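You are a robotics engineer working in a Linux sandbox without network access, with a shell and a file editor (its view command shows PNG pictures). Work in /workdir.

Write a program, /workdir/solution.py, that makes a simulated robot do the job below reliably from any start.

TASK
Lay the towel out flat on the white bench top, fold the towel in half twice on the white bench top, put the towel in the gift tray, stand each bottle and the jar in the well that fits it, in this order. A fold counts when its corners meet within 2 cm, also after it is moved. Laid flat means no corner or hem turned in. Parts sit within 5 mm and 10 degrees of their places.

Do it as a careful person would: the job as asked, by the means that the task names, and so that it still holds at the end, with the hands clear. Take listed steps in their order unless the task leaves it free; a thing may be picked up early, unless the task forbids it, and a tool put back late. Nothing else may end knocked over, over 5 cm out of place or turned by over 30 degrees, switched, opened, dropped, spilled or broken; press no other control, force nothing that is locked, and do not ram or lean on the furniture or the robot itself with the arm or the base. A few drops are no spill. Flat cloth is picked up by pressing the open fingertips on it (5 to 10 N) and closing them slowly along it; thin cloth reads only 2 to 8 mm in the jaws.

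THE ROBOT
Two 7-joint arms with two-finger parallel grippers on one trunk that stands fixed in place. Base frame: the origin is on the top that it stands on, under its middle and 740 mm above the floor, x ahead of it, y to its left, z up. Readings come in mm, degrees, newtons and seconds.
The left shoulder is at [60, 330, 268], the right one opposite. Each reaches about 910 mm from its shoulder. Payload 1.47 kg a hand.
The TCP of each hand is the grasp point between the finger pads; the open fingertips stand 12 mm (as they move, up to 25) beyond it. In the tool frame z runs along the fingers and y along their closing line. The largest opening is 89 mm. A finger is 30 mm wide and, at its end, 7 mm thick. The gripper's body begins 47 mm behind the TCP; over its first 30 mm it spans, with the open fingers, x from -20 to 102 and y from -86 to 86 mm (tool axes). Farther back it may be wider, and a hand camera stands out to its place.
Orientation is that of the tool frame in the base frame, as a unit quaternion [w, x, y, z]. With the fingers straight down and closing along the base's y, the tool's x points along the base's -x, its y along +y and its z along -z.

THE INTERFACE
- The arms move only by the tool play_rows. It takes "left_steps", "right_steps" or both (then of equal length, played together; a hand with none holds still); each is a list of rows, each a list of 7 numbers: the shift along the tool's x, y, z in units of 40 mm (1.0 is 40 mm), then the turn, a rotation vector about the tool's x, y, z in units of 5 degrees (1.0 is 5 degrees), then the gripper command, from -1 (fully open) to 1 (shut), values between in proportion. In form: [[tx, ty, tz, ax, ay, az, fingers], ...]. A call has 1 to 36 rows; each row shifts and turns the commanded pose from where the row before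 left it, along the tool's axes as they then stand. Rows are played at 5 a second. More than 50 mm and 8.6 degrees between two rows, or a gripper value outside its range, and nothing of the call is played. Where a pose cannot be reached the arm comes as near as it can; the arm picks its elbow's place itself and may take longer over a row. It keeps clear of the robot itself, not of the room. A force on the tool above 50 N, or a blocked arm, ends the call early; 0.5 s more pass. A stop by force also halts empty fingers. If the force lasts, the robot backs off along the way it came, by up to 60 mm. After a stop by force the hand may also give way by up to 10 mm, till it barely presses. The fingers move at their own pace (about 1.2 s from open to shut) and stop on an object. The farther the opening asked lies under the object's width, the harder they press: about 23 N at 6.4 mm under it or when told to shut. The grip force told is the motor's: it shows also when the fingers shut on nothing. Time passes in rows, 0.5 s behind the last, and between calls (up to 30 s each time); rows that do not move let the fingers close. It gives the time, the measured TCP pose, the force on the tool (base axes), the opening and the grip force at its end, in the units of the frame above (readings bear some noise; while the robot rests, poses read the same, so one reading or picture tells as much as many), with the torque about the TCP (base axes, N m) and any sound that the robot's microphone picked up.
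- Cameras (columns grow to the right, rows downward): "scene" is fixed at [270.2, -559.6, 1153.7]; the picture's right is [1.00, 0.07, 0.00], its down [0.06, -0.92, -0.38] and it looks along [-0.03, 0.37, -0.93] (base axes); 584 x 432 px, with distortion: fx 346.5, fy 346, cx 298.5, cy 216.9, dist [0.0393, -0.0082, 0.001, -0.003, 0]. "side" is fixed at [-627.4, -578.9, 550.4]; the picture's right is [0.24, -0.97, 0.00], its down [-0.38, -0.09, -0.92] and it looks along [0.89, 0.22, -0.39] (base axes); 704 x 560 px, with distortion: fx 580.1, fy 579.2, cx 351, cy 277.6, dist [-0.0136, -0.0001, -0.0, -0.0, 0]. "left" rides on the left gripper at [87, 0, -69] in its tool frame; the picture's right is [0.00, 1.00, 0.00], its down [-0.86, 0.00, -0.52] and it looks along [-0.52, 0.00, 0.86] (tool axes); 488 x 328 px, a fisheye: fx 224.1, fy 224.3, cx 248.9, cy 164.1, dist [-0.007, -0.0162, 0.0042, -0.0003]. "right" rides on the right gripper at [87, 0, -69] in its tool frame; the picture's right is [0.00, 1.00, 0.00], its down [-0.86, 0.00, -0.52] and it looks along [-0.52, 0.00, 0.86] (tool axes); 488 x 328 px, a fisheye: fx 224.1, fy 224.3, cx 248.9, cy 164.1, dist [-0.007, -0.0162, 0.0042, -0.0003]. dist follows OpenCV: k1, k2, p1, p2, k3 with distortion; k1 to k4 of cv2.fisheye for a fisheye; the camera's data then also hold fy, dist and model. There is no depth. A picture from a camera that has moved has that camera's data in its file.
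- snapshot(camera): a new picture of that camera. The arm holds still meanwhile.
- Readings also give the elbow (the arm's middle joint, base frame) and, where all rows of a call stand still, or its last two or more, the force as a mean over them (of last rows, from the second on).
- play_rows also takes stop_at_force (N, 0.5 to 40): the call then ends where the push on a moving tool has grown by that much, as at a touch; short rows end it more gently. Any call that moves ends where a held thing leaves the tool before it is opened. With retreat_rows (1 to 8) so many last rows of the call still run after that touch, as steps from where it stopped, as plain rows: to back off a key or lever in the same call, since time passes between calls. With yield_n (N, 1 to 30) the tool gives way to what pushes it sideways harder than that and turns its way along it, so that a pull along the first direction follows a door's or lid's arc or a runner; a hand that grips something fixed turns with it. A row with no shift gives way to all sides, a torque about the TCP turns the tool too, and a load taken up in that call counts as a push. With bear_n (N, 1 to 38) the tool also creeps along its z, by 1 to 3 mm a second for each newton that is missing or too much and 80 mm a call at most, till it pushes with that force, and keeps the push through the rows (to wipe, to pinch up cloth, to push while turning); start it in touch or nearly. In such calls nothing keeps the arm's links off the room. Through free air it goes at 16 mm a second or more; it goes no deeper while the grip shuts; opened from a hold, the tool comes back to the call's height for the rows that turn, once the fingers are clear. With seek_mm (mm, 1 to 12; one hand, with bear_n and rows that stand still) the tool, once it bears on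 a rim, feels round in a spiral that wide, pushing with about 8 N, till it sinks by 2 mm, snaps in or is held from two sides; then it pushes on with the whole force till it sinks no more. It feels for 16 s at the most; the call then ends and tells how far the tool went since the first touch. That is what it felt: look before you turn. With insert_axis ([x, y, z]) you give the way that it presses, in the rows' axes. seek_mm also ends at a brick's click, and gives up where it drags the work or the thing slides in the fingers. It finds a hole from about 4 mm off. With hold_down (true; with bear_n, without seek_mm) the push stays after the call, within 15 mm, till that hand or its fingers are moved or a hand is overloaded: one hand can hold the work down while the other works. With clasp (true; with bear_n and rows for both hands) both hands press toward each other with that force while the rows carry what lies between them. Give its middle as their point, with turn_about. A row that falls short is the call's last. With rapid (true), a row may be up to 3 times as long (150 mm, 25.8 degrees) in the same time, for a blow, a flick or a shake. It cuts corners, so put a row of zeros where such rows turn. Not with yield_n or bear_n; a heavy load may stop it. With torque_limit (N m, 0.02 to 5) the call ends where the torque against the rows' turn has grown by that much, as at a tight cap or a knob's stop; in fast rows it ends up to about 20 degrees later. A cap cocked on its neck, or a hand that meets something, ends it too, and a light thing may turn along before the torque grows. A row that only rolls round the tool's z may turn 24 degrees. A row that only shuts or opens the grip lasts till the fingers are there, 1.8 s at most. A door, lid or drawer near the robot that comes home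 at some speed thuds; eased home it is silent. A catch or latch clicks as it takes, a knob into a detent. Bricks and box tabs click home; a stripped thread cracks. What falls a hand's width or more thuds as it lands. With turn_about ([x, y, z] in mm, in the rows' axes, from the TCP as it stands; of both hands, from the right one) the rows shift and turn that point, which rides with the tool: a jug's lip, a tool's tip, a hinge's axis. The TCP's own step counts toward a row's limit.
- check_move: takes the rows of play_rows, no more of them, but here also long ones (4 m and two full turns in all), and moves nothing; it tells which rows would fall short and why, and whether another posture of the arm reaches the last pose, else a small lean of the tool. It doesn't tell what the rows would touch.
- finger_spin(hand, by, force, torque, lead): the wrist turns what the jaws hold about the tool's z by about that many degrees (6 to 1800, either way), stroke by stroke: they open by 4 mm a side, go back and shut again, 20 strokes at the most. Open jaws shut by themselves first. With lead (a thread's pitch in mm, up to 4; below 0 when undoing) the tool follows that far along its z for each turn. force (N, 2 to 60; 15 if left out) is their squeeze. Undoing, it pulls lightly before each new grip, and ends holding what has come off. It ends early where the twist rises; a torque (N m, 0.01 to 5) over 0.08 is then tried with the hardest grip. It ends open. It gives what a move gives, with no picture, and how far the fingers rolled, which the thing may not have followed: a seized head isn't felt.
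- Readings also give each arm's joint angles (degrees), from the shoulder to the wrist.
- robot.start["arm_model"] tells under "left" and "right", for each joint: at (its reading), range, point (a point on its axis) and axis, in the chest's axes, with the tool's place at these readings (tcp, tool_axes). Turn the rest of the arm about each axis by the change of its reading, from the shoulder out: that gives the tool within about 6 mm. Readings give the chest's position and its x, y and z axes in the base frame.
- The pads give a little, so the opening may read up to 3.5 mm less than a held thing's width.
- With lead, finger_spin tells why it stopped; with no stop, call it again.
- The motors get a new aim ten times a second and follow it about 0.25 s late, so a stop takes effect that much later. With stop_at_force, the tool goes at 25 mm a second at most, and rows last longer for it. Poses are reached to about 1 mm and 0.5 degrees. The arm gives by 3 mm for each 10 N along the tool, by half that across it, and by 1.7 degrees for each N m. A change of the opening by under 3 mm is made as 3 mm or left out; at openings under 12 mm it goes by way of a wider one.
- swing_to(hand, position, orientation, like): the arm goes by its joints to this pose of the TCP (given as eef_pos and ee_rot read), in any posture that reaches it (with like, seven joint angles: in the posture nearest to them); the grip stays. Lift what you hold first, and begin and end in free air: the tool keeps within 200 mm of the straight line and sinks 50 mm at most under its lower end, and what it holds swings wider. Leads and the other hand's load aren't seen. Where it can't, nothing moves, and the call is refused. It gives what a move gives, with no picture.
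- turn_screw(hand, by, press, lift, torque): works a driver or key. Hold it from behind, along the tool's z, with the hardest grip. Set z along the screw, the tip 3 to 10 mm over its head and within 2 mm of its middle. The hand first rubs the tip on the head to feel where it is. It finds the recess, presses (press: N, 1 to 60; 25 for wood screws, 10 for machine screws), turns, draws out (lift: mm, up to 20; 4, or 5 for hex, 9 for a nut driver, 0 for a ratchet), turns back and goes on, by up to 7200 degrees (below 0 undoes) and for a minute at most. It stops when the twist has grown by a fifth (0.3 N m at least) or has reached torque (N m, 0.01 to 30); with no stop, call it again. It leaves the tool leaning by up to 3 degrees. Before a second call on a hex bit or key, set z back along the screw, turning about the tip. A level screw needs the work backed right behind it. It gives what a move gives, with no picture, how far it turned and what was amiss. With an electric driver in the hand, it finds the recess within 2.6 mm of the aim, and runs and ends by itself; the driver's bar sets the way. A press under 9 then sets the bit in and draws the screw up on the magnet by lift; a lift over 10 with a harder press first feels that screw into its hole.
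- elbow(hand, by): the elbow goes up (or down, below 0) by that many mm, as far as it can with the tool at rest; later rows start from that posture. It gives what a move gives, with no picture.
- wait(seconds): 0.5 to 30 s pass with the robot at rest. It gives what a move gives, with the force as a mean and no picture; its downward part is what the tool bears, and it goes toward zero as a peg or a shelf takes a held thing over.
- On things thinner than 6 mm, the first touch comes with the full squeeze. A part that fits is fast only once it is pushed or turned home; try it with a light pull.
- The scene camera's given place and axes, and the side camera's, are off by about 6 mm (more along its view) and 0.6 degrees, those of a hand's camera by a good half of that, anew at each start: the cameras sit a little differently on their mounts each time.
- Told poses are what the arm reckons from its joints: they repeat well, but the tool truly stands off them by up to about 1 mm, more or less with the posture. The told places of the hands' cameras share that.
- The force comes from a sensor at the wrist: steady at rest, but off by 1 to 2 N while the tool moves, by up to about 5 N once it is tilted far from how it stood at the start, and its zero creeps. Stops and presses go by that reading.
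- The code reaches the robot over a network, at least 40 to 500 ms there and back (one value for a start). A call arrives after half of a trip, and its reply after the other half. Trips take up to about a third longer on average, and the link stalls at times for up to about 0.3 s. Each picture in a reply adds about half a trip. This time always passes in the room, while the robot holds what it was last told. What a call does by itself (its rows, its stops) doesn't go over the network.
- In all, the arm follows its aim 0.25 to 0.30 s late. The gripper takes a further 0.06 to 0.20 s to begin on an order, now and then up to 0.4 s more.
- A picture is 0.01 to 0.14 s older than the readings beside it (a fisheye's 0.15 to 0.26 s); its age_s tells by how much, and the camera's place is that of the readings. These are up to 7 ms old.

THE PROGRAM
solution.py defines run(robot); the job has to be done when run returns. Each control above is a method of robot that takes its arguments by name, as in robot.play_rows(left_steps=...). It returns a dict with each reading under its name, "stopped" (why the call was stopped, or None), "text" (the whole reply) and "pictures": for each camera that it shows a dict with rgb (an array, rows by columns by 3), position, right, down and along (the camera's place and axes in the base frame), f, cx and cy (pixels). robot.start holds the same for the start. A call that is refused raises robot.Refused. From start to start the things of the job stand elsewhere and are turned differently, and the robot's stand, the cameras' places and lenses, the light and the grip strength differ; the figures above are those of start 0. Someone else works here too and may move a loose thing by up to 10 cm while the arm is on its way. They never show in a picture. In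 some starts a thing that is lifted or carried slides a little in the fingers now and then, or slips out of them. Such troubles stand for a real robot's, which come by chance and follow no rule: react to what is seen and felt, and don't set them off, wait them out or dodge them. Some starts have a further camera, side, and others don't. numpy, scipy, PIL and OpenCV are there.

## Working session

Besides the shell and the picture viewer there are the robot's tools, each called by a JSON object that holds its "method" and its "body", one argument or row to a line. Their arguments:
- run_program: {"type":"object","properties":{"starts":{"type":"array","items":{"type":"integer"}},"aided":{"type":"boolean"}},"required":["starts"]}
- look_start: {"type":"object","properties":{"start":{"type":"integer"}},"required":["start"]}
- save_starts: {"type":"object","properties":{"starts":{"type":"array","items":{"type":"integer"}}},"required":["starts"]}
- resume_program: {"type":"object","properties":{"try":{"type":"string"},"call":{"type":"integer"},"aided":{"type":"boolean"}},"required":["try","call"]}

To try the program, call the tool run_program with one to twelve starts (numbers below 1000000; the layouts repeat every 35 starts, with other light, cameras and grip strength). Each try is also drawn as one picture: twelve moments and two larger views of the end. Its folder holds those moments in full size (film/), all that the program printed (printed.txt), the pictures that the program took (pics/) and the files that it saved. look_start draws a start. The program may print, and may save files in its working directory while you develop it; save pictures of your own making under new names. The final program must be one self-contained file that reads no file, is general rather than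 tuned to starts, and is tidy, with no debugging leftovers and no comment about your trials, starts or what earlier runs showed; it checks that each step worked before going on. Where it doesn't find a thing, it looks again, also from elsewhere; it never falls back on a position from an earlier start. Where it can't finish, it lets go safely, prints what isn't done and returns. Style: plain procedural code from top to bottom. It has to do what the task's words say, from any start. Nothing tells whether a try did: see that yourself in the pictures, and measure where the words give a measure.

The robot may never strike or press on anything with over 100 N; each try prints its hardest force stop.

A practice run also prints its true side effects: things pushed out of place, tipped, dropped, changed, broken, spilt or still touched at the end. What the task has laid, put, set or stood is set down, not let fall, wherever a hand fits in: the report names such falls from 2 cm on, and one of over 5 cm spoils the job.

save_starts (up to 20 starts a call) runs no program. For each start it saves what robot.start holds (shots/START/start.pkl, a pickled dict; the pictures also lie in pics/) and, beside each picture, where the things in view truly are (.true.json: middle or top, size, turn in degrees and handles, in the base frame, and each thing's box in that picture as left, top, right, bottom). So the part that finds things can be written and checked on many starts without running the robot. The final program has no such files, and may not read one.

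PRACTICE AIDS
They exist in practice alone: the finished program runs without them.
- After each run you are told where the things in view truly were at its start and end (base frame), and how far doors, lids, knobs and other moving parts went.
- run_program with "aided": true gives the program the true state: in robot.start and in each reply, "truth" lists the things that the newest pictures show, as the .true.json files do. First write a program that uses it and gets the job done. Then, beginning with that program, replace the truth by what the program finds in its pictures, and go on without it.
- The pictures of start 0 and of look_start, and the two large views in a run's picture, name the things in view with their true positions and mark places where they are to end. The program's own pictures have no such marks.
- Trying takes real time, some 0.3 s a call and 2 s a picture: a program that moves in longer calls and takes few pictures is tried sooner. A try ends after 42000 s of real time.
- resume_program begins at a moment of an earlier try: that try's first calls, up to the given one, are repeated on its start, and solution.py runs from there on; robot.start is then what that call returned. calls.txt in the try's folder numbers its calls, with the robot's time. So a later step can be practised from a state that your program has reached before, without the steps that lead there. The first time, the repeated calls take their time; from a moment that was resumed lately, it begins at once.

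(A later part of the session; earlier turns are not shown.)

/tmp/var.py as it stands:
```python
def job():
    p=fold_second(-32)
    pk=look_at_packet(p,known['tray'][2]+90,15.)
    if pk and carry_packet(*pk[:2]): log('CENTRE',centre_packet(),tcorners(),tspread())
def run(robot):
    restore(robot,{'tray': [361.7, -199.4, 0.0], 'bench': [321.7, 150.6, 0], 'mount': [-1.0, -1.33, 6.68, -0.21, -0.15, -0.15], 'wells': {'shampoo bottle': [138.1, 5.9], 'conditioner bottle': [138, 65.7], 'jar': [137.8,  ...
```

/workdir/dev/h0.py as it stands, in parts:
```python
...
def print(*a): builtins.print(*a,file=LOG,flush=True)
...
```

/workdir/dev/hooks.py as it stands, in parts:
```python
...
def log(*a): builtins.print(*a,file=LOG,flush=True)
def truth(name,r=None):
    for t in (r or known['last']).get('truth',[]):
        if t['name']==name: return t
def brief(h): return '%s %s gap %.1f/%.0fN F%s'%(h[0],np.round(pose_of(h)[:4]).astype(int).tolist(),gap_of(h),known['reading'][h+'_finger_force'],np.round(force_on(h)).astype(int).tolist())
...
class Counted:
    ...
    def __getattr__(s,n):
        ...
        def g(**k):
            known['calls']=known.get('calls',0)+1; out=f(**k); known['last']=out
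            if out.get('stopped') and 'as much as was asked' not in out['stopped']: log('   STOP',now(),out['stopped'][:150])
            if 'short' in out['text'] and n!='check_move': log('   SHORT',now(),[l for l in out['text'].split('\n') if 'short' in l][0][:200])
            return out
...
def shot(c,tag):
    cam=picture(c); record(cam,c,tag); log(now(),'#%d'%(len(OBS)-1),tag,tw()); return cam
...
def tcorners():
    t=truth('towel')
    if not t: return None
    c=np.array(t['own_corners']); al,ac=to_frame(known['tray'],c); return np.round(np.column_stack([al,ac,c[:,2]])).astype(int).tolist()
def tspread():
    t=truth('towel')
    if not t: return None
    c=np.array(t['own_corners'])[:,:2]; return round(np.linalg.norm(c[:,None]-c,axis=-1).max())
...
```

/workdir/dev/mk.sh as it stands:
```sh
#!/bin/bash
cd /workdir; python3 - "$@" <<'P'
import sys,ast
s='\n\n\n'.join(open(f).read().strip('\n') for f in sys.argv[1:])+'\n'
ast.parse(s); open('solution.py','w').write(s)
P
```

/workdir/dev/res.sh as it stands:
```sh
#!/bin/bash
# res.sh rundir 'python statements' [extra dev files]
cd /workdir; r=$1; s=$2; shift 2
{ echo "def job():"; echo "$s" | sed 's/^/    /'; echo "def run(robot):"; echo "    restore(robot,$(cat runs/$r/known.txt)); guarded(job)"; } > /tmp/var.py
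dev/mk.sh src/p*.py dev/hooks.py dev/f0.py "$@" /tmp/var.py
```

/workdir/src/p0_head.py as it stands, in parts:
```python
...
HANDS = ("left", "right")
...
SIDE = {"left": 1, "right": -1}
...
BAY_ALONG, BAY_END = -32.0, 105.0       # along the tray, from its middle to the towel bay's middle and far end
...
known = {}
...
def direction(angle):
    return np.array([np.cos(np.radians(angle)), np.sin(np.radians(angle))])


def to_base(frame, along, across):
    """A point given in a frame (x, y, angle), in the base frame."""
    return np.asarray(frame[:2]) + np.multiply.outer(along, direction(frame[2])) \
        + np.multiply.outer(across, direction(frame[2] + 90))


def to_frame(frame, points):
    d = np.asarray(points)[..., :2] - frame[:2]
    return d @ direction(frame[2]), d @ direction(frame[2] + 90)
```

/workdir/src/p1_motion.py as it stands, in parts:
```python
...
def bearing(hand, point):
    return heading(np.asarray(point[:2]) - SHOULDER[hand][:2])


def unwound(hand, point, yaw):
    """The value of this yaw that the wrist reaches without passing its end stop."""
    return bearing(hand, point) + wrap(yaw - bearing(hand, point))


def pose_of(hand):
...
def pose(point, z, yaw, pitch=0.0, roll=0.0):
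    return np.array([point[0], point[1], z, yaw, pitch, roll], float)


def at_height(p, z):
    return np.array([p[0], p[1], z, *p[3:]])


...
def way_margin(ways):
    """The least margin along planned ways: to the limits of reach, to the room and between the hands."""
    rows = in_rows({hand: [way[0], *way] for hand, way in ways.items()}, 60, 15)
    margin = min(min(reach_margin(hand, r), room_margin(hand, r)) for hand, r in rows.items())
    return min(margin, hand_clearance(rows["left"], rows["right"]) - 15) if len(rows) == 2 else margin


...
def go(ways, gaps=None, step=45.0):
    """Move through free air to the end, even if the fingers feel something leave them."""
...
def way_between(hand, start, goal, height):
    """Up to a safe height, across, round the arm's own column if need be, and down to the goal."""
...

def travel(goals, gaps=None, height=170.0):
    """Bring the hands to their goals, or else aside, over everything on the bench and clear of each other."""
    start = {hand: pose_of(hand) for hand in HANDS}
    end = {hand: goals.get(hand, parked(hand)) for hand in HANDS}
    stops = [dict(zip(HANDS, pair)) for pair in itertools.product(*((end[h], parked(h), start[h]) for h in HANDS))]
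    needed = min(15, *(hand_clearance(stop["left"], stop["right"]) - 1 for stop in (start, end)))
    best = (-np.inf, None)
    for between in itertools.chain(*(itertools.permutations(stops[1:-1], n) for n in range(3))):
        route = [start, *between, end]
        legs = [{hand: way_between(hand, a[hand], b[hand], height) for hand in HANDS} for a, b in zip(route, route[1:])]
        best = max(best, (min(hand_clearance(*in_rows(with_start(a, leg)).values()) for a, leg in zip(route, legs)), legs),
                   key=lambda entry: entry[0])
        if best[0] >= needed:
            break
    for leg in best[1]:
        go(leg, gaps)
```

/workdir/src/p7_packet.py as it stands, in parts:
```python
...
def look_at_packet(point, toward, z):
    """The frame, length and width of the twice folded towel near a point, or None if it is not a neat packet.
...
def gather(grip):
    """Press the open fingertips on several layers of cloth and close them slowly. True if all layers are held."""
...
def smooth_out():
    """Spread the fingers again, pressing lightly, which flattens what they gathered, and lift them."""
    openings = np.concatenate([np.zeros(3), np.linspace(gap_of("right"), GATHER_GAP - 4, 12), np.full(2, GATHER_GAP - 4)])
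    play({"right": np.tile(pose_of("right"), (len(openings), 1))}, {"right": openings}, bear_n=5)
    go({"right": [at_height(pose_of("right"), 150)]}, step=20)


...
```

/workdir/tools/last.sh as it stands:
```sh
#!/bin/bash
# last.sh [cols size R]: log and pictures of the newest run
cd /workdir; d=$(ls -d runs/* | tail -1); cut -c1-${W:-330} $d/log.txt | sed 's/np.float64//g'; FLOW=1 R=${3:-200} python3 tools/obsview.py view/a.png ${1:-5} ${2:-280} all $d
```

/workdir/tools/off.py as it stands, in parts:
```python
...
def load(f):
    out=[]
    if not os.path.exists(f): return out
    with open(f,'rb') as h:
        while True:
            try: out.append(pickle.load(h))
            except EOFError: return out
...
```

```bash
cd /workdir; cat runs/060_start4/calls.txt | cut -c1-110 | sed -n '100,125p'; cat runs/060_start4/log.txt | cut -c1-260; cat dev/f0.py; cat dev/e29.py; ls runs/060_start4 runs/060_start4/film
```

```text
100 238.2 s play_rows
101 242.2 s play_rows
102 242.3 s snapshot
103 244.9 s play_rows
104 247.7 s play_rows
105 249.3 s play_rows
106 250.9 s play_rows
107 252.2 s play_rows
108 254.1 s play_rows
109 254.1 s snapshot
110 258.5 s play_rows
111 259.5 s play_rows
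112 260.8 s play_rows
113 268.0 s play_rows
114 270.5 s play_rows
115 274.4 s play_rows
116 277.8 s play_rows
117 283.2 s play_rows
118 285.1 s play_rows
119 288.5 s play_rows
120 288.6 s snapshot
121 292.5 s play_rows
122 293.5 s play_rows
123 295.3 s play_rows
124 296.6 s play_rows
125 297.8 s play_rows
[c8 209s]  slide [0.0, 10.1, 0.0] [[-95, 496, 3], [-102, 489, 3], [-105, 73, 37], [-99, 77, 19]]
[c16 224s]  slide [0.0, 5.9, 0.0] [[-95, 496, 3], [-102, 489, 3], [-105, 83, 45], [-98, 81, 27]]
[c18 227s] end [-107.0, 85.7] [361.7, -199.4, 0.0] [[-95, 496, 3], [-102, 489, 3], [-105, 83, 45], [-98, 81, 27]]
[c23 238s] take_end True r [326, -120, 52, 0] gap 4.8/22N F[0, 0, 0] [[-95, 496, 3], [-102, 489, 3], [-102, 97, 54], [-97, 88, 37]]
[c23 238s] landing [401.5, 20.0]
[c30 252s] FOLD2 [[-100, 405, 3], [-107, 398, 4], [-99, 406, 14], [-92, 397, 29]] 15
[c32 254s] packet True [-34.2, 300.0] [145.9, 218.5] fill 0.93 89.3 true [-38.7, 300.4] 15
[c36 268s] gather True r [328, 170, 40, 89] gap 19.9/21N F[0, -1, 7] 18
[c41 285s] CARRY True [[24, 61, 8], [40, 62, 8], [69, 64, 9], [64, 58, 34]] 45
[c43 288s] packet True [-39.2, 6.8] [149.1, 212.3] fill 0.90 1.0 true [-34.7, 5.4] 45
[c49 300s]  slide [7.2, -6.8, -1.0] [[26, 57, 9], [47, 65, 8], [73, 61, 12], [68, 53, 35]]
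[c51 303s] packet True [-31.4, -1.3] [146.8, 213.1] fill 0.93 2.2 true [-29.7, -1.6] 47
CENTRE True [[26, 57, 9], [47, 65, 8], [73, 61, 12], [68, 53, 35]] 47
def mism():
    c=np.array(truth('towel')['own_corners']); return [round(np.linalg.norm((c[i]-c[j])[:2])) for i,j in ((0,1),(2,3),(0,3),(1,2),(0,2),(1,3))]
def offs(F):
    c=np.array(truth('towel')['own_corners']); al,ac=to_frame(F,c); return np.round(np.column_stack([al,ac,c[:,2]])).astype(int).tolist()
def _old_fold2h(t,axis,depth,gap,after,opening):
    F,w=middle_line(t['outline'],axis); t0=_time.process_time(); hold,way,T=plan_fold(F,depth,w,after); log(F,w,hold,T,'cpu %.1f'%(_time.process_time()-t0))
    pinch(on_crease(hold['frame'],0,34,hold),gap); log(tw())
    go({h:way[h][:1]+way[h][1:2]*5 for h in HANDS},step=25); shot('left','h'); log(offs(T))
    pass
    go({h:way[h][2:5] for h in HANDS},step=48); shot('left','h'); log(offs(T),*[brief(h) for h in HANDS])
    open_over_lower_finger(HANDS,opening); shot('left','h')
    go({h:way[h][5:] for h in HANDS},step=25); log(now(),offs(T),mism())
    return T
def jaw_pose(hand,point,z,inward,tilt,side,gap=0.,finger=0):
    p=pose(point,z,unwound(hand,point,inward+90*side),0,-tilt*side)
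    length=25.3-55+np.sqrt(55**2-(gap/2-8.5)**2); t=np.radians(tilt); d=direction(inward)
    p[:3]-=length*np.array([*(d*np.sin(t)),-np.cos(t)])+finger*gap/2*np.array([*(d*np.cos(t)),np.sin(t)])
    return p
def raw(ways,gaps=None,**o):
    global hand_clearance
    keep=hand_clearance; hand_clearance=lambda a,b: 99
    try: return (play if o.pop("rows",0) else move)(ways,gaps,**o)
    finally: hand_clearance=keep
def edge_at(outline,point,way):
    """the outline's farthest point along way, near the line through point"""
    d=outline-point; near=abs(d@direction(way+90))<12
    return point+direction(way)*(d[near]@direction(way)).max()
def chk(hand,poses,gap=40):
    rows=in_rows({hand:[pose_of(hand),*poses]},400,40)[hand]
    r=known['robot'].check_move(**{hand+'_steps':as_steps(hand,rows,np.full(len(rows),gap))})
    log('  check',hand,r['every row is in reach'],'' if r['every row is in reach'] else r['text'][:400].replace('\n',' '))
    return r['every row is in reach']
def fold_to(t,T,trail=-1,inset=20):
    F,w=middle_line(t['outline'],long_axis(t['outline'])+90)
    hold=crease_holds(F,w-2*inset)[0]; way=folding_way(hold,T,272,trail); log(F,w,hold,'margin %.0f'%way_margin(way))
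    pinch(on_crease(hold['frame'],0,34,hold),50)
    go({h:way[h][:1]+way[h][1:2]*5 for h in HANDS},step=25)
    go({h:way[h][2:5] for h in HANDS},step=48); log(offs(T),*[brief(h) for h in HANDS])
    open_over_lower_finger(HANDS,24)
    go({h:way[h][5:] for h in HANDS},step=25); log(now(),offs(T),mism())
def spread():
    c=np.array(truth('towel')['own_corners'])[:,:2]; return round(np.linalg.norm(c[:,None]-c,axis=-1).max())
def rect(t):
    (x,y),(w,h),a=cv2.minAreaRect(t['outline'].astype(np.float32)); return np.array([x,y,max(w,h),min(w,h),wrap(2*(a if w>h else a+90))/2])
def top(c,z=330):
    hand,pic=look_down(np.array(c,float),z,(0,),['right']); record(pic,'hand','top',centre=np.array(c,float)); t=towel_in(pic,np.array(c,float),z=18.); log(now(),'top',rect(t),offs(np.zeros(3)),spread()); return t
def rel(F=np.zeros(3)):
    c=np.array(truth('towel')['own_corners']); al,ac=to_frame(F,c); o=np.argsort(c[:,2])
    return [(int(al[i]-al[o[0]]),int(ac[i]-ac[o[0]])) for i in o[1:]], spread()
def variant(d,g,force,extra,xg=329.,press=5):
    Z=np.zeros(3); h='right'; p=pose((xg,-96-d),30,90); A=np.array([0,0,90.]); log('variant',d,g,force,extra,xg,press,rel(A))
    travel({h:at_height(p,130)},{h:g},130); move({h:[at_height(p,55)]}); move({h:[at_height(p,36)]},step=10)
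    gs=np.r_[np.full(4,g),np.linspace(g,0,14),0,0]
    play({h:np.tile(pose_of(h),(len(gs),1))},{h:gs},bear_n=force); log('shut',brief(h),rel(A))
    p=pose_of(h); L=213-d
    go({h:[p+[0,-5,40,0,0,0],p+[0,-50,L+20,0,0,0]]},step=25); log('up',brief(h),rel(A))
    K=lambda x,z: pose((x,-600.-(xg-329)),z,0)
    x1=328+107-d
    go({h:[K(x1-L+20,p[2]+L+20)]*3},step=30); log('over',rel())
    go({h:[K(x,p[2]+z) for x,z in ((x1-L+40,L-30),(x1-L/2,L/2-5),(x1-15,25),(x1,10))]},step=20); log('down',rel())
    g0=gap_of(h)
    gs=np.r_[np.zeros(3),np.linspace(g0,g+extra,12),g+extra,g+extra]
    play({h:np.tile(pose_of(h),(len(gs),1))},{h:gs},bear_n=press); log('open',rel())
    go({h:[at_height(pose_of(h),150)]},step=20); top((328,-600)); log('END',rel())
def run(robot):
    begin_aided(robot)
    variant(VARIANT)
runs/060_start4:
calls.txt
film
film.png
known.txt
log.txt
obs.pkl
pics
printed.txt
solution.py

runs/060_start4/film:
00_196s.png
01_206s.png
02_206s.png
03_217s.png
04_231s.png
05_245s.png
06_245s.png
07_259s.png
08_274s.png
09_292s.png
10_292s.png
11_303s.png
```

```bash
cd /workdir
cat > dev/e35.py <<'E'
def trel():
    p=pose_of('right'); c=np.array(truth('towel')['own_corners']); al,ac=to_frame([*p[:2],p[3]],c)
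    return np.round(np.column_stack([al,ac,c[:,2]-p[2]])).astype(int).tolist()
def carry(inset,lateral,tail,end=0,force=7,gap=80):
    global GATHER_GAP
    GATHER_GAP=gap
    frame=np.array([*to_base(known['tray'],-34.2,300.),89.3]); length=218.5
    log('carry',inset,lateral,tail)
    point = to_base(frame, length / 2 - inset, lateral)
    gather(pose(point, 36, unwound("right", point, frame[2]))); log(' shut',trel())
    held, hang = pose_of("right"), length - inset - 5
    back = np.array([*direction(frame[2] + 180), 0, 0, 0, 0])
    go({"right": [at_height(held + 5 * back, held[2] + 40), at_height(held + 50 * back, held[2] + hang + 20)]}, step=25); log(' up',trel())
    tray, last = known["tray"], BAY_ALONG + length / 2 - inset - 6+end
    P=lambda short,z,pitch=0: pose(to_base(tray, last - short, lateral-2), held[2] + z, tray[2],pitch)
    way = [P(*a) for a in ((hang - 20, hang + 20), (hang - 40, hang - 30), (hang / 2, hang / 2 - 5))]
    go({"right": way_between("right", pose_of("right"), way[0], 0) + way[:1] * 2}, step=30); log(' over',trel())
    go({"right": way[1:]}, step=20); log(' mid',trel())
    for a in tail:
        go({"right":[P(*a)]},step=15); log(' at',a,trel(),tspread())
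    shot('side','low') if 'side' in known['robot'].start['pictures'] else None
    smooth_out(); log(' END',tcorners(),tspread())
    look_at_packet(to_base(tray,BAY_ALONG,0),tray[2],20.)
E
dev/res.sh 060_start4 'carry(42,0,[(10,55),(10,40),(10,25),(10,12),(0,10)])' dev/e35.py
```

```text
(no output)
```

{"method": "resume_program", "body": {
  "try": "060_start4",
  "call": 109,
  "aided": true
}}

```text
start 4: the program ran to its end; ended at 291 s after 16 calls; force stops 0; side effects: none; picture: runs/061_start4/film.png
truly, at the start (base frame, mm): towel middle [363.0, 371.0, 19.0], its own corners [[389.0, 316.0, 3.0], [444.0, 416.0, 3.0], [225.0, 452.0, 3.0], [351.0, 237.0, 4.0]], 33% lying open; white bench top top [320.0, 150.0, 0.0], turned -90.0 degrees; tray top [328.0, -200.0, 5.0], turned -90.0 degrees; round conditioner bottle middle [426.0, -450.0, 44.0], turned 12.0 degrees; small shampoo bottle middle [576.0, -286.0, 51.0], turned 63.0 degrees; small mask jar middle [82.0, -226.0, 23.0], turned -134.0 degrees; gift tray middle [360.0, -200.0, 13.0], turned -90.0 degrees
truly, at the end (base frame, mm): towel middle [337.0, -196.0, 21.0], its own corners [[436.0, -168.0, 8.0], [442.0, -138.0, 8.0], [446.0, -145.0, 21.0], [428.0, -140.0, 35.0]], 23% lying open; white bench top top [320.0, 150.0, 0.0], turned -90.0 degrees; tray top [328.0, -200.0, 5.0], turned -90.0 degrees; round conditioner bottle middle [426.0, -450.0, 44.0], turned 12.0 degrees; small shampoo bottle middle [576.0, -286.0, 51.0], turned 63.0 degrees; small mask jar middle [82.0, -226.0, 23.0], turned -134.0 degrees; gift tray middle [360.0, -200.0, 13.0], turned -90.0 degrees
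```

```bash
cd /workdir; tools/last.sh 3 400 200
```

```text
carry 42 0 [(10, 55), (10, 40), (10, 25), (10, 12), (0, 10)]
[c4 265s] gather True r [330, 169, 39, 89] gap 19.2/22N F[0, -1, 7] 20
 shut [[45, 41, -36], [39, 46, -34], [46, 29, -26], [34, 27, -18]]
 up [[41, 5, -81], [42, 8, -70], [50, 21, -40], [34, 29, -30]]
 over [[44, 4, -83], [43, 8, -72], [52, 24, -39], [37, 29, -27]]
 mid [[43, 2, -83], [42, 6, -73], [51, 23, -39], [36, 28, -27]]
 at (10, 55) [[43, 5, -84], [42, 8, -73], [51, 24, -39], [36, 29, -28]] 25
 at (10, 40) [[45, 4, -71], [43, 10, -68], [52, 23, -38], [37, 28, -27]] 25
 at (10, 25) [[44, 7, -56], [43, 14, -55], [51, 24, -36], [37, 28, -24]] 22
 at (10, 12) [[45, 14, -46], [44, 21, -45], [49, 28, -24], [36, 26, -16]] 15
 at (0, 10) [[44, 17, -43], [42, 23, -42], [51, 29, -22], [36, 26, -14]] 15
 END [[74, 31, 8], [80, 61, 8], [84, 54, 21], [66, 59, 35]] 31
[c16 291s] packet True [-23.0, -1.8] [139.6, 217.5] fill 0.87 3.0 true [-24.7, 3.4] 31
```

```bash
cd /workdir; ls runs/061_start4/pics | head -70; cat tools/mont.py
```

```text
140_right.json
140_right.png
159_right.json
159_right.png
import sys,glob,os
from PIL import Image, ImageDraw
# usage: mont.py out cols width files...
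out,cols,w=sys.argv[1],int(sys.argv[2]),int(sys.argv[3]); fs=sys.argv[4:]
ims=[Image.open(f).convert('RGB') for f in fs]
h=max(int(im.size[1]*w/im.size[0]) for im in ims)
W=Image.new('RGB',(cols*w,((len(ims)+cols-1)//cols)*h))
for i,(im,f) in enumerate(zip(ims,fs)):
    im=im.resize((w,int(im.size[1]*w/im.size[0])),Image.LANCZOS); ImageDraw.Draw(im).text((3,3),os.path.basename(f)[:-4],fill=(255,255,0))
    W.paste(im,((i%cols)*w,(i//cols)*h))
W.save(out)
```

```bash
cd /workdir
python3 - <<'E'
s=open('dev/e35.py').read()
s=s.replace("P=lambda short,z,pitch=0: pose(to_base(tray, last - short, lateral-2), held[2] + z, tray[2],pitch)","P=lambda short,z,side=tail[0][2],pitch=0,roll=0: pose(to_base(tray, last - short, lateral-2+side), held[2] + z, tray[2],pitch,roll)")
s=s.replace("log(' at',a,trel(),tspread())","log(' at',a,trel(),tspread()); a in (tail[0],tail[-1]) and shot('right','h')")
s=s.replace("    shot('side','low') if 'side' in known['robot'].start['pictures'] else None\n","")
s=s.replace("log(' shut',trel())","log(' shut',trel()); shot('right','h')").replace("log(' over',trel())","log(' over',trel())")
open('dev/e35.py','w').write(s)
E
dev/res.sh 060_start4 'carry(28,18,[(30,48,10),(18,32,0),(8,18,-8),(0,10,-10)])' dev/e35.py
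```

```text
(no output)
```

{"method": "resume_program", "body": {
  "try": "060_start4",
  "call": 109,
  "aided": true
}}

```text
start 4: the program ran to its end; ended at 293 s after 18 calls; force stops 0; side effects: none; picture: runs/062_start4/film.png
truly, at the start (base frame, mm): towel middle [363.0, 371.0, 19.0], its own corners [[389.0, 316.0, 3.0], [444.0, 416.0, 3.0], [225.0, 452.0, 3.0], [351.0, 237.0, 4.0]], 33% lying open; white bench top top [320.0, 150.0, 0.0], turned -90.0 degrees; tray top [328.0, -200.0, 5.0], turned -90.0 degrees; round conditioner bottle middle [426.0, -450.0, 44.0], turned 12.0 degrees; small shampoo bottle middle [576.0, -286.0, 51.0], turned 63.0 degrees; small mask jar middle [82.0, -226.0, 23.0], turned -134.0 degrees; gift tray middle [360.0, -200.0, 13.0], turned -90.0 degrees
truly, at the end (base frame, mm): towel middle [336.0, -187.0, 22.0], its own corners [[437.0, -143.0, 14.0], [438.0, -144.0, 20.0], [445.0, -160.0, 23.0], [437.0, -158.0, 41.0]], 23% lying open; white bench top top [320.0, 150.0, 0.0], turned -90.0 degrees; tray top [328.0, -200.0, 5.0], turned -90.0 degrees; round conditioner bottle middle [426.0, -450.0, 44.0], turned 12.0 degrees; small shampoo bottle middle [576.0, -286.0, 51.0], turned 63.0 degrees; small mask jar middle [82.0, -226.0, 23.0], turned -134.0 degrees; gift tray middle [360.0, -200.0, 13.0], turned -90.0 degrees
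```

```bash
cd /workdir; d=$(ls -d runs/* | tail -1); cat $d/log.txt | grep -v '#' | cut -c1-200; python3 tools/mont.py view/a.png 2 600 $d/pics/*.png
```

```text
carry 28 18 [(30, 48, 10), (18, 32, 0), (8, 18, -8), (0, 10, -10)]
[c4 267s] gather True r [312, 183, 40, 89] gap 19.9/20N F[1, -1, 8] 19
 shut [[27, 26, -37], [23, 28, -32], [28, 10, -32], [17, 10, -28]]
 up [[31, 10, -57], [25, 13, -53], [29, 8, -32], [18, 8, -28]]
 over [[35, 12, -56], [28, 15, -52], [32, 8, -31], [20, 8, -27]]
 mid [[35, 11, -56], [27, 14, -52], [31, 8, -32], [20, 8, -28]]
 at (30, 48, 10) [[34, 11, -57], [27, 14, -52], [31, 7, -32], [19, 8, -28]] 15
 at (18, 32, 0) [[32, 20, -47], [26, 22, -41], [31, 8, -32], [20, 9, -28]] 16
 at (8, 18, -8) [[33, 21, -43], [27, 24, -36], [31, 7, -32], [19, 9, -28]] 18
 at (0, 10, -10) [[31, 26, -40], [26, 25, -30], [31, 8, -32], [19, 9, -28]] 21
 END [[75, 56, 14], [76, 55, 20], [83, 39, 23], [75, 41, 41]] 19
[c18 293s] packet False [-19.9, 10.8] [139.5, 220.5] fill 0.85 None true [-25.7, 12.4] 19
```

View /workdir/view/a.png

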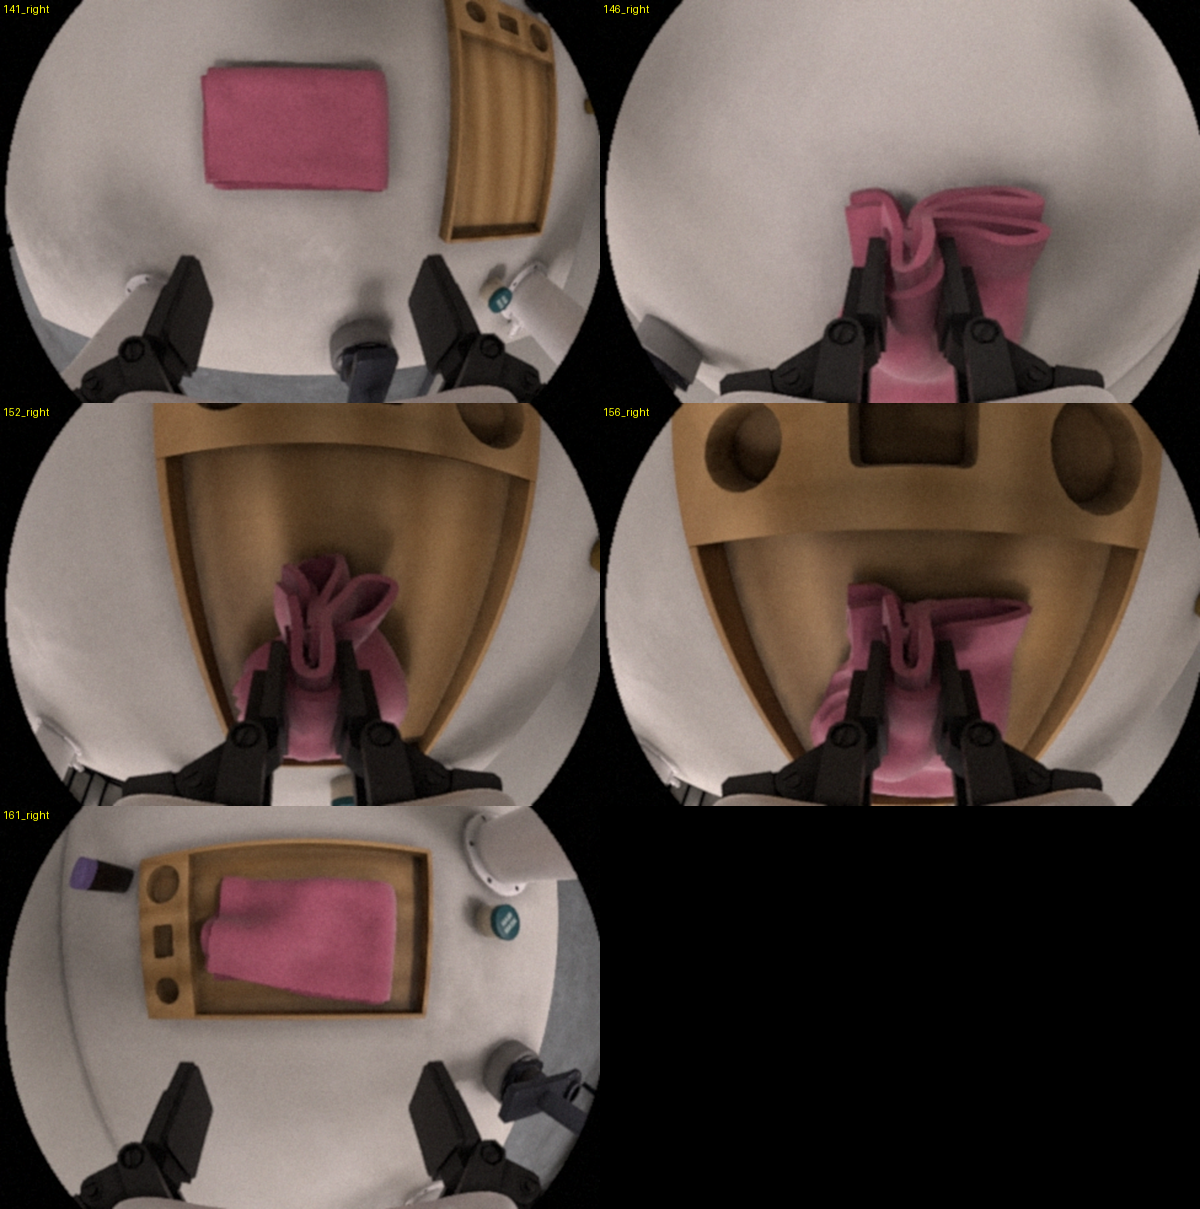

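```bash
cd /workdir
cat > dev/e36.py <<'E'
def trel():
    p=pose_of('right'); c=np.array(truth('towel')['own_corners']); al,ac=to_frame([*p[:2],p[3]],c)
    return np.round(np.column_stack([al,ac,c[:,2]-p[2]])).astype(int).tolist()
def carry(inset,tail,frame=None,length=218.5,end=0):
    frame=np.array([*to_base(known['tray'],-34.2,300.),89.3]) if frame is None else frame
    log('carry',inset,tail)
    point = to_base(frame, -length / 2 + inset, 0)
    gather(pose(point, 36, unwound("right", point, frame[2]))); log(' shut',trel()); shot('right','h')
    held, hang = pose_of("right"), length - inset - 5
    toward = np.array([*direction(frame[2]), 0, 0, 0, 0])
    go({"right": [at_height(held + 5 * toward, held[2] + 40), at_height(held + 50 * toward, held[2] + hang + 50)]}, step=25); log(' up',trel())
    tray, last = known["tray"], BAY_ALONG - length / 2 + inset + end
    P=lambda short,z,pitch=0: pose(to_base(tray, last + short, -2), held[2] + z, tray[2],pitch)
    first=P(tail[0][0],hang+50)
    log(' margin',way_margin({'right':[first]+[P(*a) for a in tail]}))
    go({"right": way_between("right", pose_of("right"), first, 0) + [first] * 3}, step=30); log(' over',trel()); shot('right','h'); shot('side','h')
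    for group in (tail[:3],tail[3:]):
        go({"right":[P(*a) for a in group]},step=30); log(' at',group[-1],trel(),tspread()); shot('right','h')
    smooth_out(); log(' END',tcorners(),tspread())
    look_at_packet(to_base(tray,BAY_ALONG,0),tray[2],20.)
E
dev/res.sh 060_start4 'carry(35,[(250,200),(150,160),(100,115),(15,25),(0,10)])' dev/e36.py
```

```text
(no output)
```

{"method": "resume_program", "body": {
  "try": "060_start4",
  "call": 109,
  "aided": true
}}

```text
start 4: the program ran to its end; ended at 290 s after 17 calls; force stops 0; side effects: none; picture: runs/063_start4/film.png
truly, at the start (base frame, mm): towel middle [363.0, 371.0, 19.0], its own corners [[389.0, 316.0, 3.0], [444.0, 416.0, 3.0], [225.0, 452.0, 3.0], [351.0, 237.0, 4.0]], 33% lying open; white bench top top [320.0, 150.0, 0.0], turned -90.0 degrees; tray top [328.0, -200.0, 5.0], turned -90.0 degrees; round conditioner bottle middle [426.0, -450.0, 44.0], turned 12.0 degrees; small shampoo bottle middle [576.0, -286.0, 51.0], turned 63.0 degrees; small mask jar middle [82.0, -226.0, 23.0], turned -134.0 degrees; gift tray middle [360.0, -200.0, 13.0], turned -90.0 degrees
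truly, at the end (base frame, mm): towel middle [325.0, -199.0, 17.0], its own corners [[438.0, -143.0, 8.0], [436.0, -142.0, 14.0], [435.0, -154.0, 21.0], [416.0, -150.0, 34.0]], 26% lying open; white bench top top [320.0, 150.0, 0.0], turned -90.0 degrees; tray top [328.0, -200.0, 5.0], turned -90.0 degrees; round conditioner bottle middle [426.0, -450.0, 44.0], turned 12.0 degrees; small shampoo bottle middle [576.0, -286.0, 51.0], turned 63.0 degrees; small mask jar middle [82.0, -226.0, 23.0], turned -134.0 degrees; gift tray middle [360.0, -200.0, 13.0], turned -90.0 degrees
```

```bash
cd /workdir; d=$(ls -d runs/* | tail -1); cat $d/log.txt | grep -v '#' | cut -c1-200; python3 tools/mont.py view/a.png 3 440 $(ls $d/pics/*.png | tail -n +2)
```

```text
carry 35 [(250, 200), (150, 160), (100, 115), (15, 25), (0, 10)]
[c4 267s] gather True r [328, 29, 38, 89] gap 17.3/21N F[0, 0, 7] 15
 shut [[174, 67, -36], [167, 74, -34], [175, 67, -24], [161, 62, -10]]
 up [[53, 47, -183], [62, 53, -166], [74, 45, -162], [92, 36, -135]]
 margin 78.81216224054148
 over [[35, 49, -191], [46, 55, -174], [59, 47, -167], [81, 44, -138]]
 at (100, 115) [[103, 55, -145], [102, 57, -140], [102, 46, -134], [90, 51, -125]] 14
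 at (0, 10) [[183, 59, -42], [181, 60, -36], [180, 49, -28], [160, 53, -15]] 24
 END [[76, 56, 8], [74, 57, 14], [73, 45, 21], [54, 49, 34]] 23
[c17 289s] packet True [-38.9, -4.2] [147.8, 216.7] fill 0.91 -6.6 true [-36.7, 0.4] 23
```

View /workdir/view/a.png

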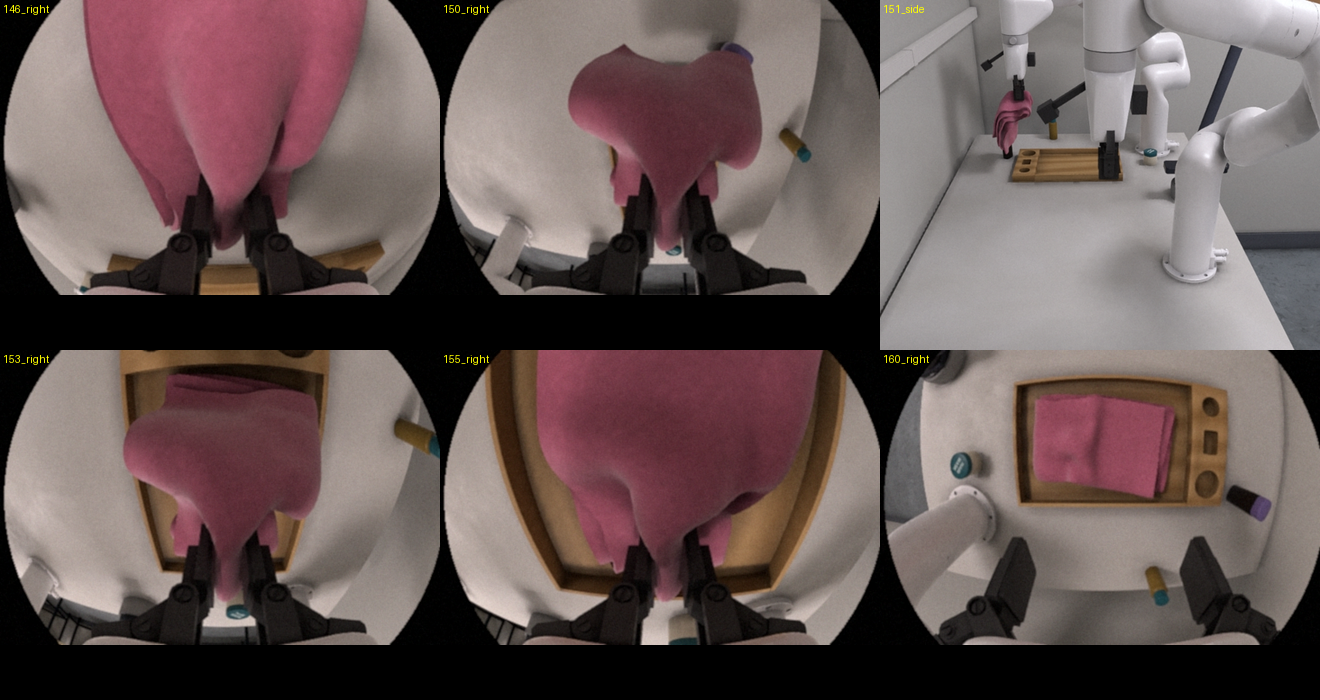

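```bash
cd /workdir
cat > dev/e36.py <<'E'
def trel():
    p=pose_of('right'); c=np.array(truth('towel')['own_corners']); al,ac=to_frame([*p[:2],p[3]],c)
    return np.round(np.column_stack([al,ac,c[:,2]-p[2]])).astype(int).tolist()
def stroke(tip,a0,a1,gap=76,across=0):
    tray=known['tray']; z=tip+np.sqrt(55**2-(gap/2-8.5)**2)-29.7
    P=lambda a,z: pose(to_base(tray,a,across),z,tray[2])
    travel({'right':P(a0,90)},{'right':gap},90); go({'right':[P(a0,z)]},step=20); log(' stroke',tip,brief('right'))
    go({'right':[P(a1,z)]},step=15); log('   ',brief('right')); go({'right':[P(a1,90)]},step=20); log('   ',tcorners(),tspread())
def carry(inset,tail,frame=None,length=218.5,end=0,pitch=0):
    frame=np.array([*to_base(known['tray'],-34.2,300.),89.3]) if frame is None else frame
    log('carry',inset,tail)
    point = to_base(frame, -length / 2 + inset, 0)
    gather(pose(point, 36, unwound("right", point, frame[2]))); log(' shut',trel())
    held, hang = pose_of("right"), length - inset - 5
    toward = np.array([*direction(frame[2]), 0, 0, 0, 0]); tip=np.array([0,0,0,0,pitch,0])
    lift=[at_height(held + 5 * toward+0.3*tip, held[2] + 40), at_height(held + 30 * toward+tip, held[2] + 110),at_height(held + 50 * toward+tip, held[2] + hang + 50)]
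    log(' margin',way_margin({'right':lift}))
    go({"right": lift}, step=25); log(' up',trel())
    tray, last = known["tray"], BAY_ALONG - length / 2 + inset + end
    P=lambda short,z,part=1: pose(to_base(tray, last + short, -2), held[2] + z, tray[2],pitch*part)
    first=P(tail[0][0],hang+50)
    log(' margin',way_margin({'right':[first]+[P(*a) for a in tail]}))
    go({"right": way_between("right", pose_of("right"), first, 0) + [first] * 3}, step=30); log(' over',trel()); shot('side','h')
    for group in (tail[:3],tail[3:]):
        go({"right":[P(*a) for a in group]},step=30); log(' at',group[-1],trel(),tspread())
    smooth_out(); log(' END',tcorners(),tspread())
    look_at_packet(to_base(tray,BAY_ALONG,0),tray[2],20.)
E
dev/res.sh 060_start4 'carry(35,[(240,200),(140,160),(90,115),(45,65,0.7),(12,25,0.3),(0,10,0)],pitch=-45)
stroke(30,-110,40); look_at_packet(to_base(known["tray"],BAY_ALONG,0),0,20.); stroke(26,-110,40)' dev/e36.py
```

```text
(no output)
```

{"method": "resume_program", "body": {
  "try": "060_start4",
  "call": 109,
  "aided": true
}}

```text
start 4: the program ran to its end; ended at 268 s after 5 calls; force stops 0; side effects: gt towel is still touched; picture: runs/064_start4/film.png
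truly, at the start (base frame, mm): towel middle [363.0, 371.0, 19.0], its own corners [[389.0, 316.0, 3.0], [444.0, 416.0, 3.0], [225.0, 452.0, 3.0], [351.0, 237.0, 4.0]], 33% lying open; white bench top top [320.0, 150.0, 0.0], turned -90.0 degrees; tray top [328.0, -200.0, 5.0], turned -90.0 degrees; round conditioner bottle middle [426.0, -450.0, 44.0], turned 12.0 degrees; small shampoo bottle middle [576.0, -286.0, 51.0], turned 63.0 degrees; small mask jar middle [82.0, -226.0, 23.0], turned -134.0 degrees; gift tray middle [360.0, -200.0, 13.0], turned -90.0 degrees
truly, at the end (base frame, mm): towel middle [323.0, 89.0, 33.0], its own corners [[262.0, 185.0, 3.0], [256.0, 178.0, 4.0], [263.0, 186.0, 14.0], [268.0, 174.0, 29.0]], 20% lying open; white bench top top [320.0, 150.0, 0.0], turned -90.0 degrees; tray top [328.0, -200.0, 5.0], turned -90.0 degrees; round conditioner bottle middle [426.0, -450.0, 44.0], turned 12.0 degrees; small shampoo bottle middle [576.0, -286.0, 51.0], turned 63.0 degrees; small mask jar middle [82.0, -226.0, 23.0], turned -134.0 degrees; gift tray middle [360.0, -200.0, 13.0], turned -90.0 degrees
```

```bash
cd /workdir; d=$(ls -d runs/* | tail -1); cat $d/log.txt | grep -v '#' | cut -c1-200; python3 tools/mont.py view/a.png 3 440 $(ls $d/pics/*.png | tail -n +2)
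```

```text
carry 35 [(240, 200), (140, 160), (90, 115), (45, 65, 0.7), (12, 25, 0.3), (0, 10, 0)]
[c4 267s] gather True r [328, 29, 38, 89] gap 17.3/21N F[0, 0, 7] 15
 shut [[174, 67, -36], [167, 74, -34], [175, 67, -24], [161, 62, -10]]
 margin 22.40470565790349
   SHORT [c5 267s] right hand out of reach, approached as far as the arm can: row 3 (row 3: joint 1 at its end (1 is at the shoulder); short by 3.0 mm and 1.0 degrees)
[c5 268s] Traceback (most recent call last):
  File "solution.py", line 1563, in guarded
    try: f()
         ~^^
  File "solution.py", line 1677, in job
    carry(35,[(240,200),(140,160),(90,115),(45,65,0.7),(12,25,0.3),(0,10,0)],pitch=-45)
    ~~~~~^^^^^^^^^^^^^^^^^^^^^^^^^^^^^^^^^^^^^^^^^^^^^^^^^^^^^^^^^^^^^^^^^^^^^^^^^^^^^^
  File "solution.py", line 1664, in carry
    go({"right": lift}, step=25); log(' up',trel())
    ~~^^^^^^^^^^^^^^^^^^^^^^^^^^
  File "solution.py", line 246, in go
    raise Trouble("an arm was stopped: " + stopped)
<run_path>.Trouble: an arm was stopped: a pose was out of reach
Traceback (most recent call last):
  File "/workdir/tools/mont.py", line 6, in <module>
    h=max(int(im.size[1]*w/im.size[0]) for im in ims)
ValueError: max() iterable argument is empty
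```

View /workdir/view/a.png

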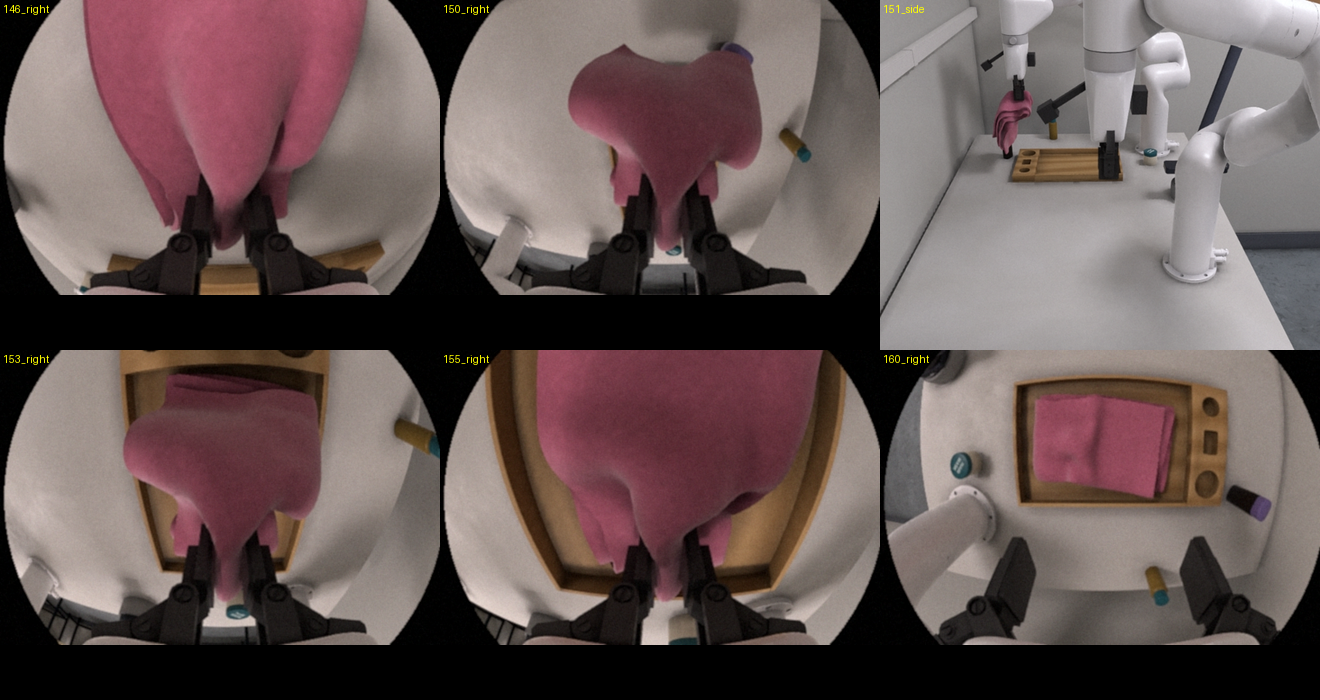

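```bash
cd /workdir; python3 - <<'E'
import pickle
s=pickle.load(open('shots/4/start.pkl','rb'))
for h in ('left','right'):
    m=s['arm_model'][h]
    print(h, m.keys() if isinstance(m,dict) else type(m))
    for j in (m['joints'] if 'joints' in m else []): print('  ',j)
    print({k:v for k,v in m.items() if k!='joints'})
E
tail -3 runs/064_start4/calls.txt; cat runs/064_start4/printed.txt | head
```

```text
left dict_keys(['at', 'range', 'point', 'axis', 'slides', 'tcp', 'tool_axes'])
{'at': [52.8, -36.69, -18.88, 123.89, -11.02, 91.38, -142.64], 'range': [[-175.0, 175.0], [-116.0, 118.0], [-175.0, 175.0], [-3.0, 181.0], [-175.0, 175.0], [-95.0, 178.0], [-175.0, 175.0]], 'point': [[60.0, 330.0, 0.0], [60.0, 330.0, 0.0], [-45.9, 469.4, 235.0], [-8.2, 448.0, 264.7], [272.2, 253.9, 348.3], [272.2, 253.9, 348.3], [332.4, 207.8, 251.2]], 'axis': [[0.0, 0.0, -1.0], [0.7965, 0.6046, 0.0], [0.3613, -0.4759, -0.8019], [0.5968, 0.7788, -0.1934], [-0.7962, 0.6046, -0.0223], [0.6048, 0.7964, -0.0023], [0.0028, 0.0008, 1.0]], 'slides': [False, False, False, False, False, False, False], 'tcp': [332.0, 207.7, 101.4], 'tool_axes': [[-1.0, -0.0026, 0.0028], [-0.0026, 1.0, -0.0007], [-0.0028, -0.0008, -1.0]]}
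right dict_keys(['at', 'range', 'point', 'axis', 'slides', 'tcp', 'tool_axes'])
{'at': [60.54, -23.13, -21.95, 118.77, -8.46, 82.91, -138.76], 'range': [[-175.0, 175.0], [-116.0, 118.0], [-175.0, 175.0], [-3.0, 181.0], [-175.0, 175.0], [-95.0, 178.0], [-175.0, 175.0]], 'point': [[60.0, -330.0, 0.0], [60.0, -330.0, 0.0], [3.4, -430.2, 269.5], [42.5, -400.9, 288.6], [312.7, -179.1, 322.5], [312.7, -179.1, 322.5], [369.7, -128.9, 225.5]], 'axis': [[0.0, 0.0, 1.0], [-0.8707, 0.4918, 0.0], [-0.1932, -0.3421, 0.9196], [-0.6386, 0.7554, 0.1468], [0.746, 0.6545, -0.1232], [-0.6595, 0.7517, 0.0009], [-0.0004, 0.0008, -1.0]], 'slides': [False, False, False, False, False, False, False], 'tcp': [369.7, -128.8, 75.7], 'tool_axes': [[-1.0, -0.0004, 0.0004], [-0.0004, 1.0, 0.0008], [-0.0004, 0.0008, -1.0]]}
112 259.9 s play_rows
113 266.7 s play_rows
114 267.9 s play_rows
```

```bash
cd /workdir
python3 - <<'E'
s=open('dev/hooks.py').read()
s=s.replace("OBS=[]\n","OBS=[]; JL=open('joints.txt','w')\n",1)
s=s.replace("known['last']=out\n","known['last']=out\n            if 'right_joint angles' in out: builtins.print(known['calls'],n[:5],'%.0fs'%out['time'],*[(h[0],np.int32(out[h+'_eef_pos']).tolist(),np.int32(out[h+'_joint angles']).tolist()) for h in HANDS],file=JL,flush=True)\n",1)
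open('dev/hooks.py','w').write(s)
s=open('src/p1_motion.py').read()
s=s.replace('''def travel(goals''','''def unwind(hand):
    """Bring an arm whose first and third joints have wound up against each other back to its plain posture."""
    reading, here = known["reading"], pose_of(hand)
    joints, outward = reading[hand + "_joint angles"], bearing(hand, here)
    plain = [-SIDE[hand] * outward, joints[1] * np.cos(np.radians(joints[2])), 0, joints[3], 0, joints[5],
             SIDE[hand] * (here[3] - outward)]
    try:
        known["reading"] = known["robot"].swing_to(hand=hand, position=list(reading[hand + "_eef_pos"]),
                                                   orientation=list(reading[hand + "_ee_rot"]), like=list(map(float, plain)))
    except known["robot"].Refused:
        pass


def travel(goals''')
open('src/p1_motion.py','w').write(s)
E
dev/res.sh 060_start4 'log(known["reading"].get("right_joint angles")); known["reading"]=known["robot"].wait(seconds=0.5); unwind("right"); log(known["last"]["text"][:600]); known["reading"]=known["robot"].elbow(hand="right",by=200)
carry(35,[(240,200),(140,160),(90,115),(45,65,0.7),(12,25,0.3),(0,10,0)],pitch=-45)
stroke(30,-110,40); look_at_packet(to_base(known["tray"],BAY_ALONG,0),0,20.); stroke(26,-110,40)' dev/e36.py
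```

```text
(no output)
```

{"method": "resume_program", "body": {
  "try": "060_start4",
  "call": 109,
  "aided": true
}}

```text
start 4: the program ran to its end; ended at 318 s after 28 calls; force stops 0; side effects: none; picture: runs/065_start4/film.png
truly, at the start (base frame, mm): towel middle [363.0, 371.0, 19.0], its own corners [[389.0, 316.0, 3.0], [444.0, 416.0, 3.0], [225.0, 452.0, 3.0], [351.0, 237.0, 4.0]], 33% lying open; white bench top top [320.0, 150.0, 0.0], turned -90.0 degrees; tray top [328.0, -200.0, 5.0], turned -90.0 degrees; round conditioner bottle middle [426.0, -450.0, 44.0], turned 12.0 degrees; small shampoo bottle middle [576.0, -286.0, 51.0], turned 63.0 degrees; small mask jar middle [82.0, -226.0, 23.0], turned -134.0 degrees; gift tray middle [360.0, -200.0, 13.0], turned -90.0 degrees
truly, at the end (base frame, mm): towel middle [430.0, -194.0, 29.0], its own corners [[468.0, -114.0, 8.0], [470.0, -133.0, 8.0], [474.0, -133.0, 14.0], [509.0, -121.0, 30.0]], 21% lying open; white bench top top [320.0, 150.0, 0.0], turned -90.0 degrees; tray top [339.0, -199.0, 5.0], turned -90.0 degrees; round conditioner bottle middle [426.0, -450.0, 44.0], turned 12.0 degrees; small shampoo bottle middle [576.0, -286.0, 51.0], turned 63.0 degrees; small mask jar middle [82.0, -226.0, 23.0], turned -134.0 degrees; gift tray middle [371.0, -199.0, 13.0], turned -90.0 degrees
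```

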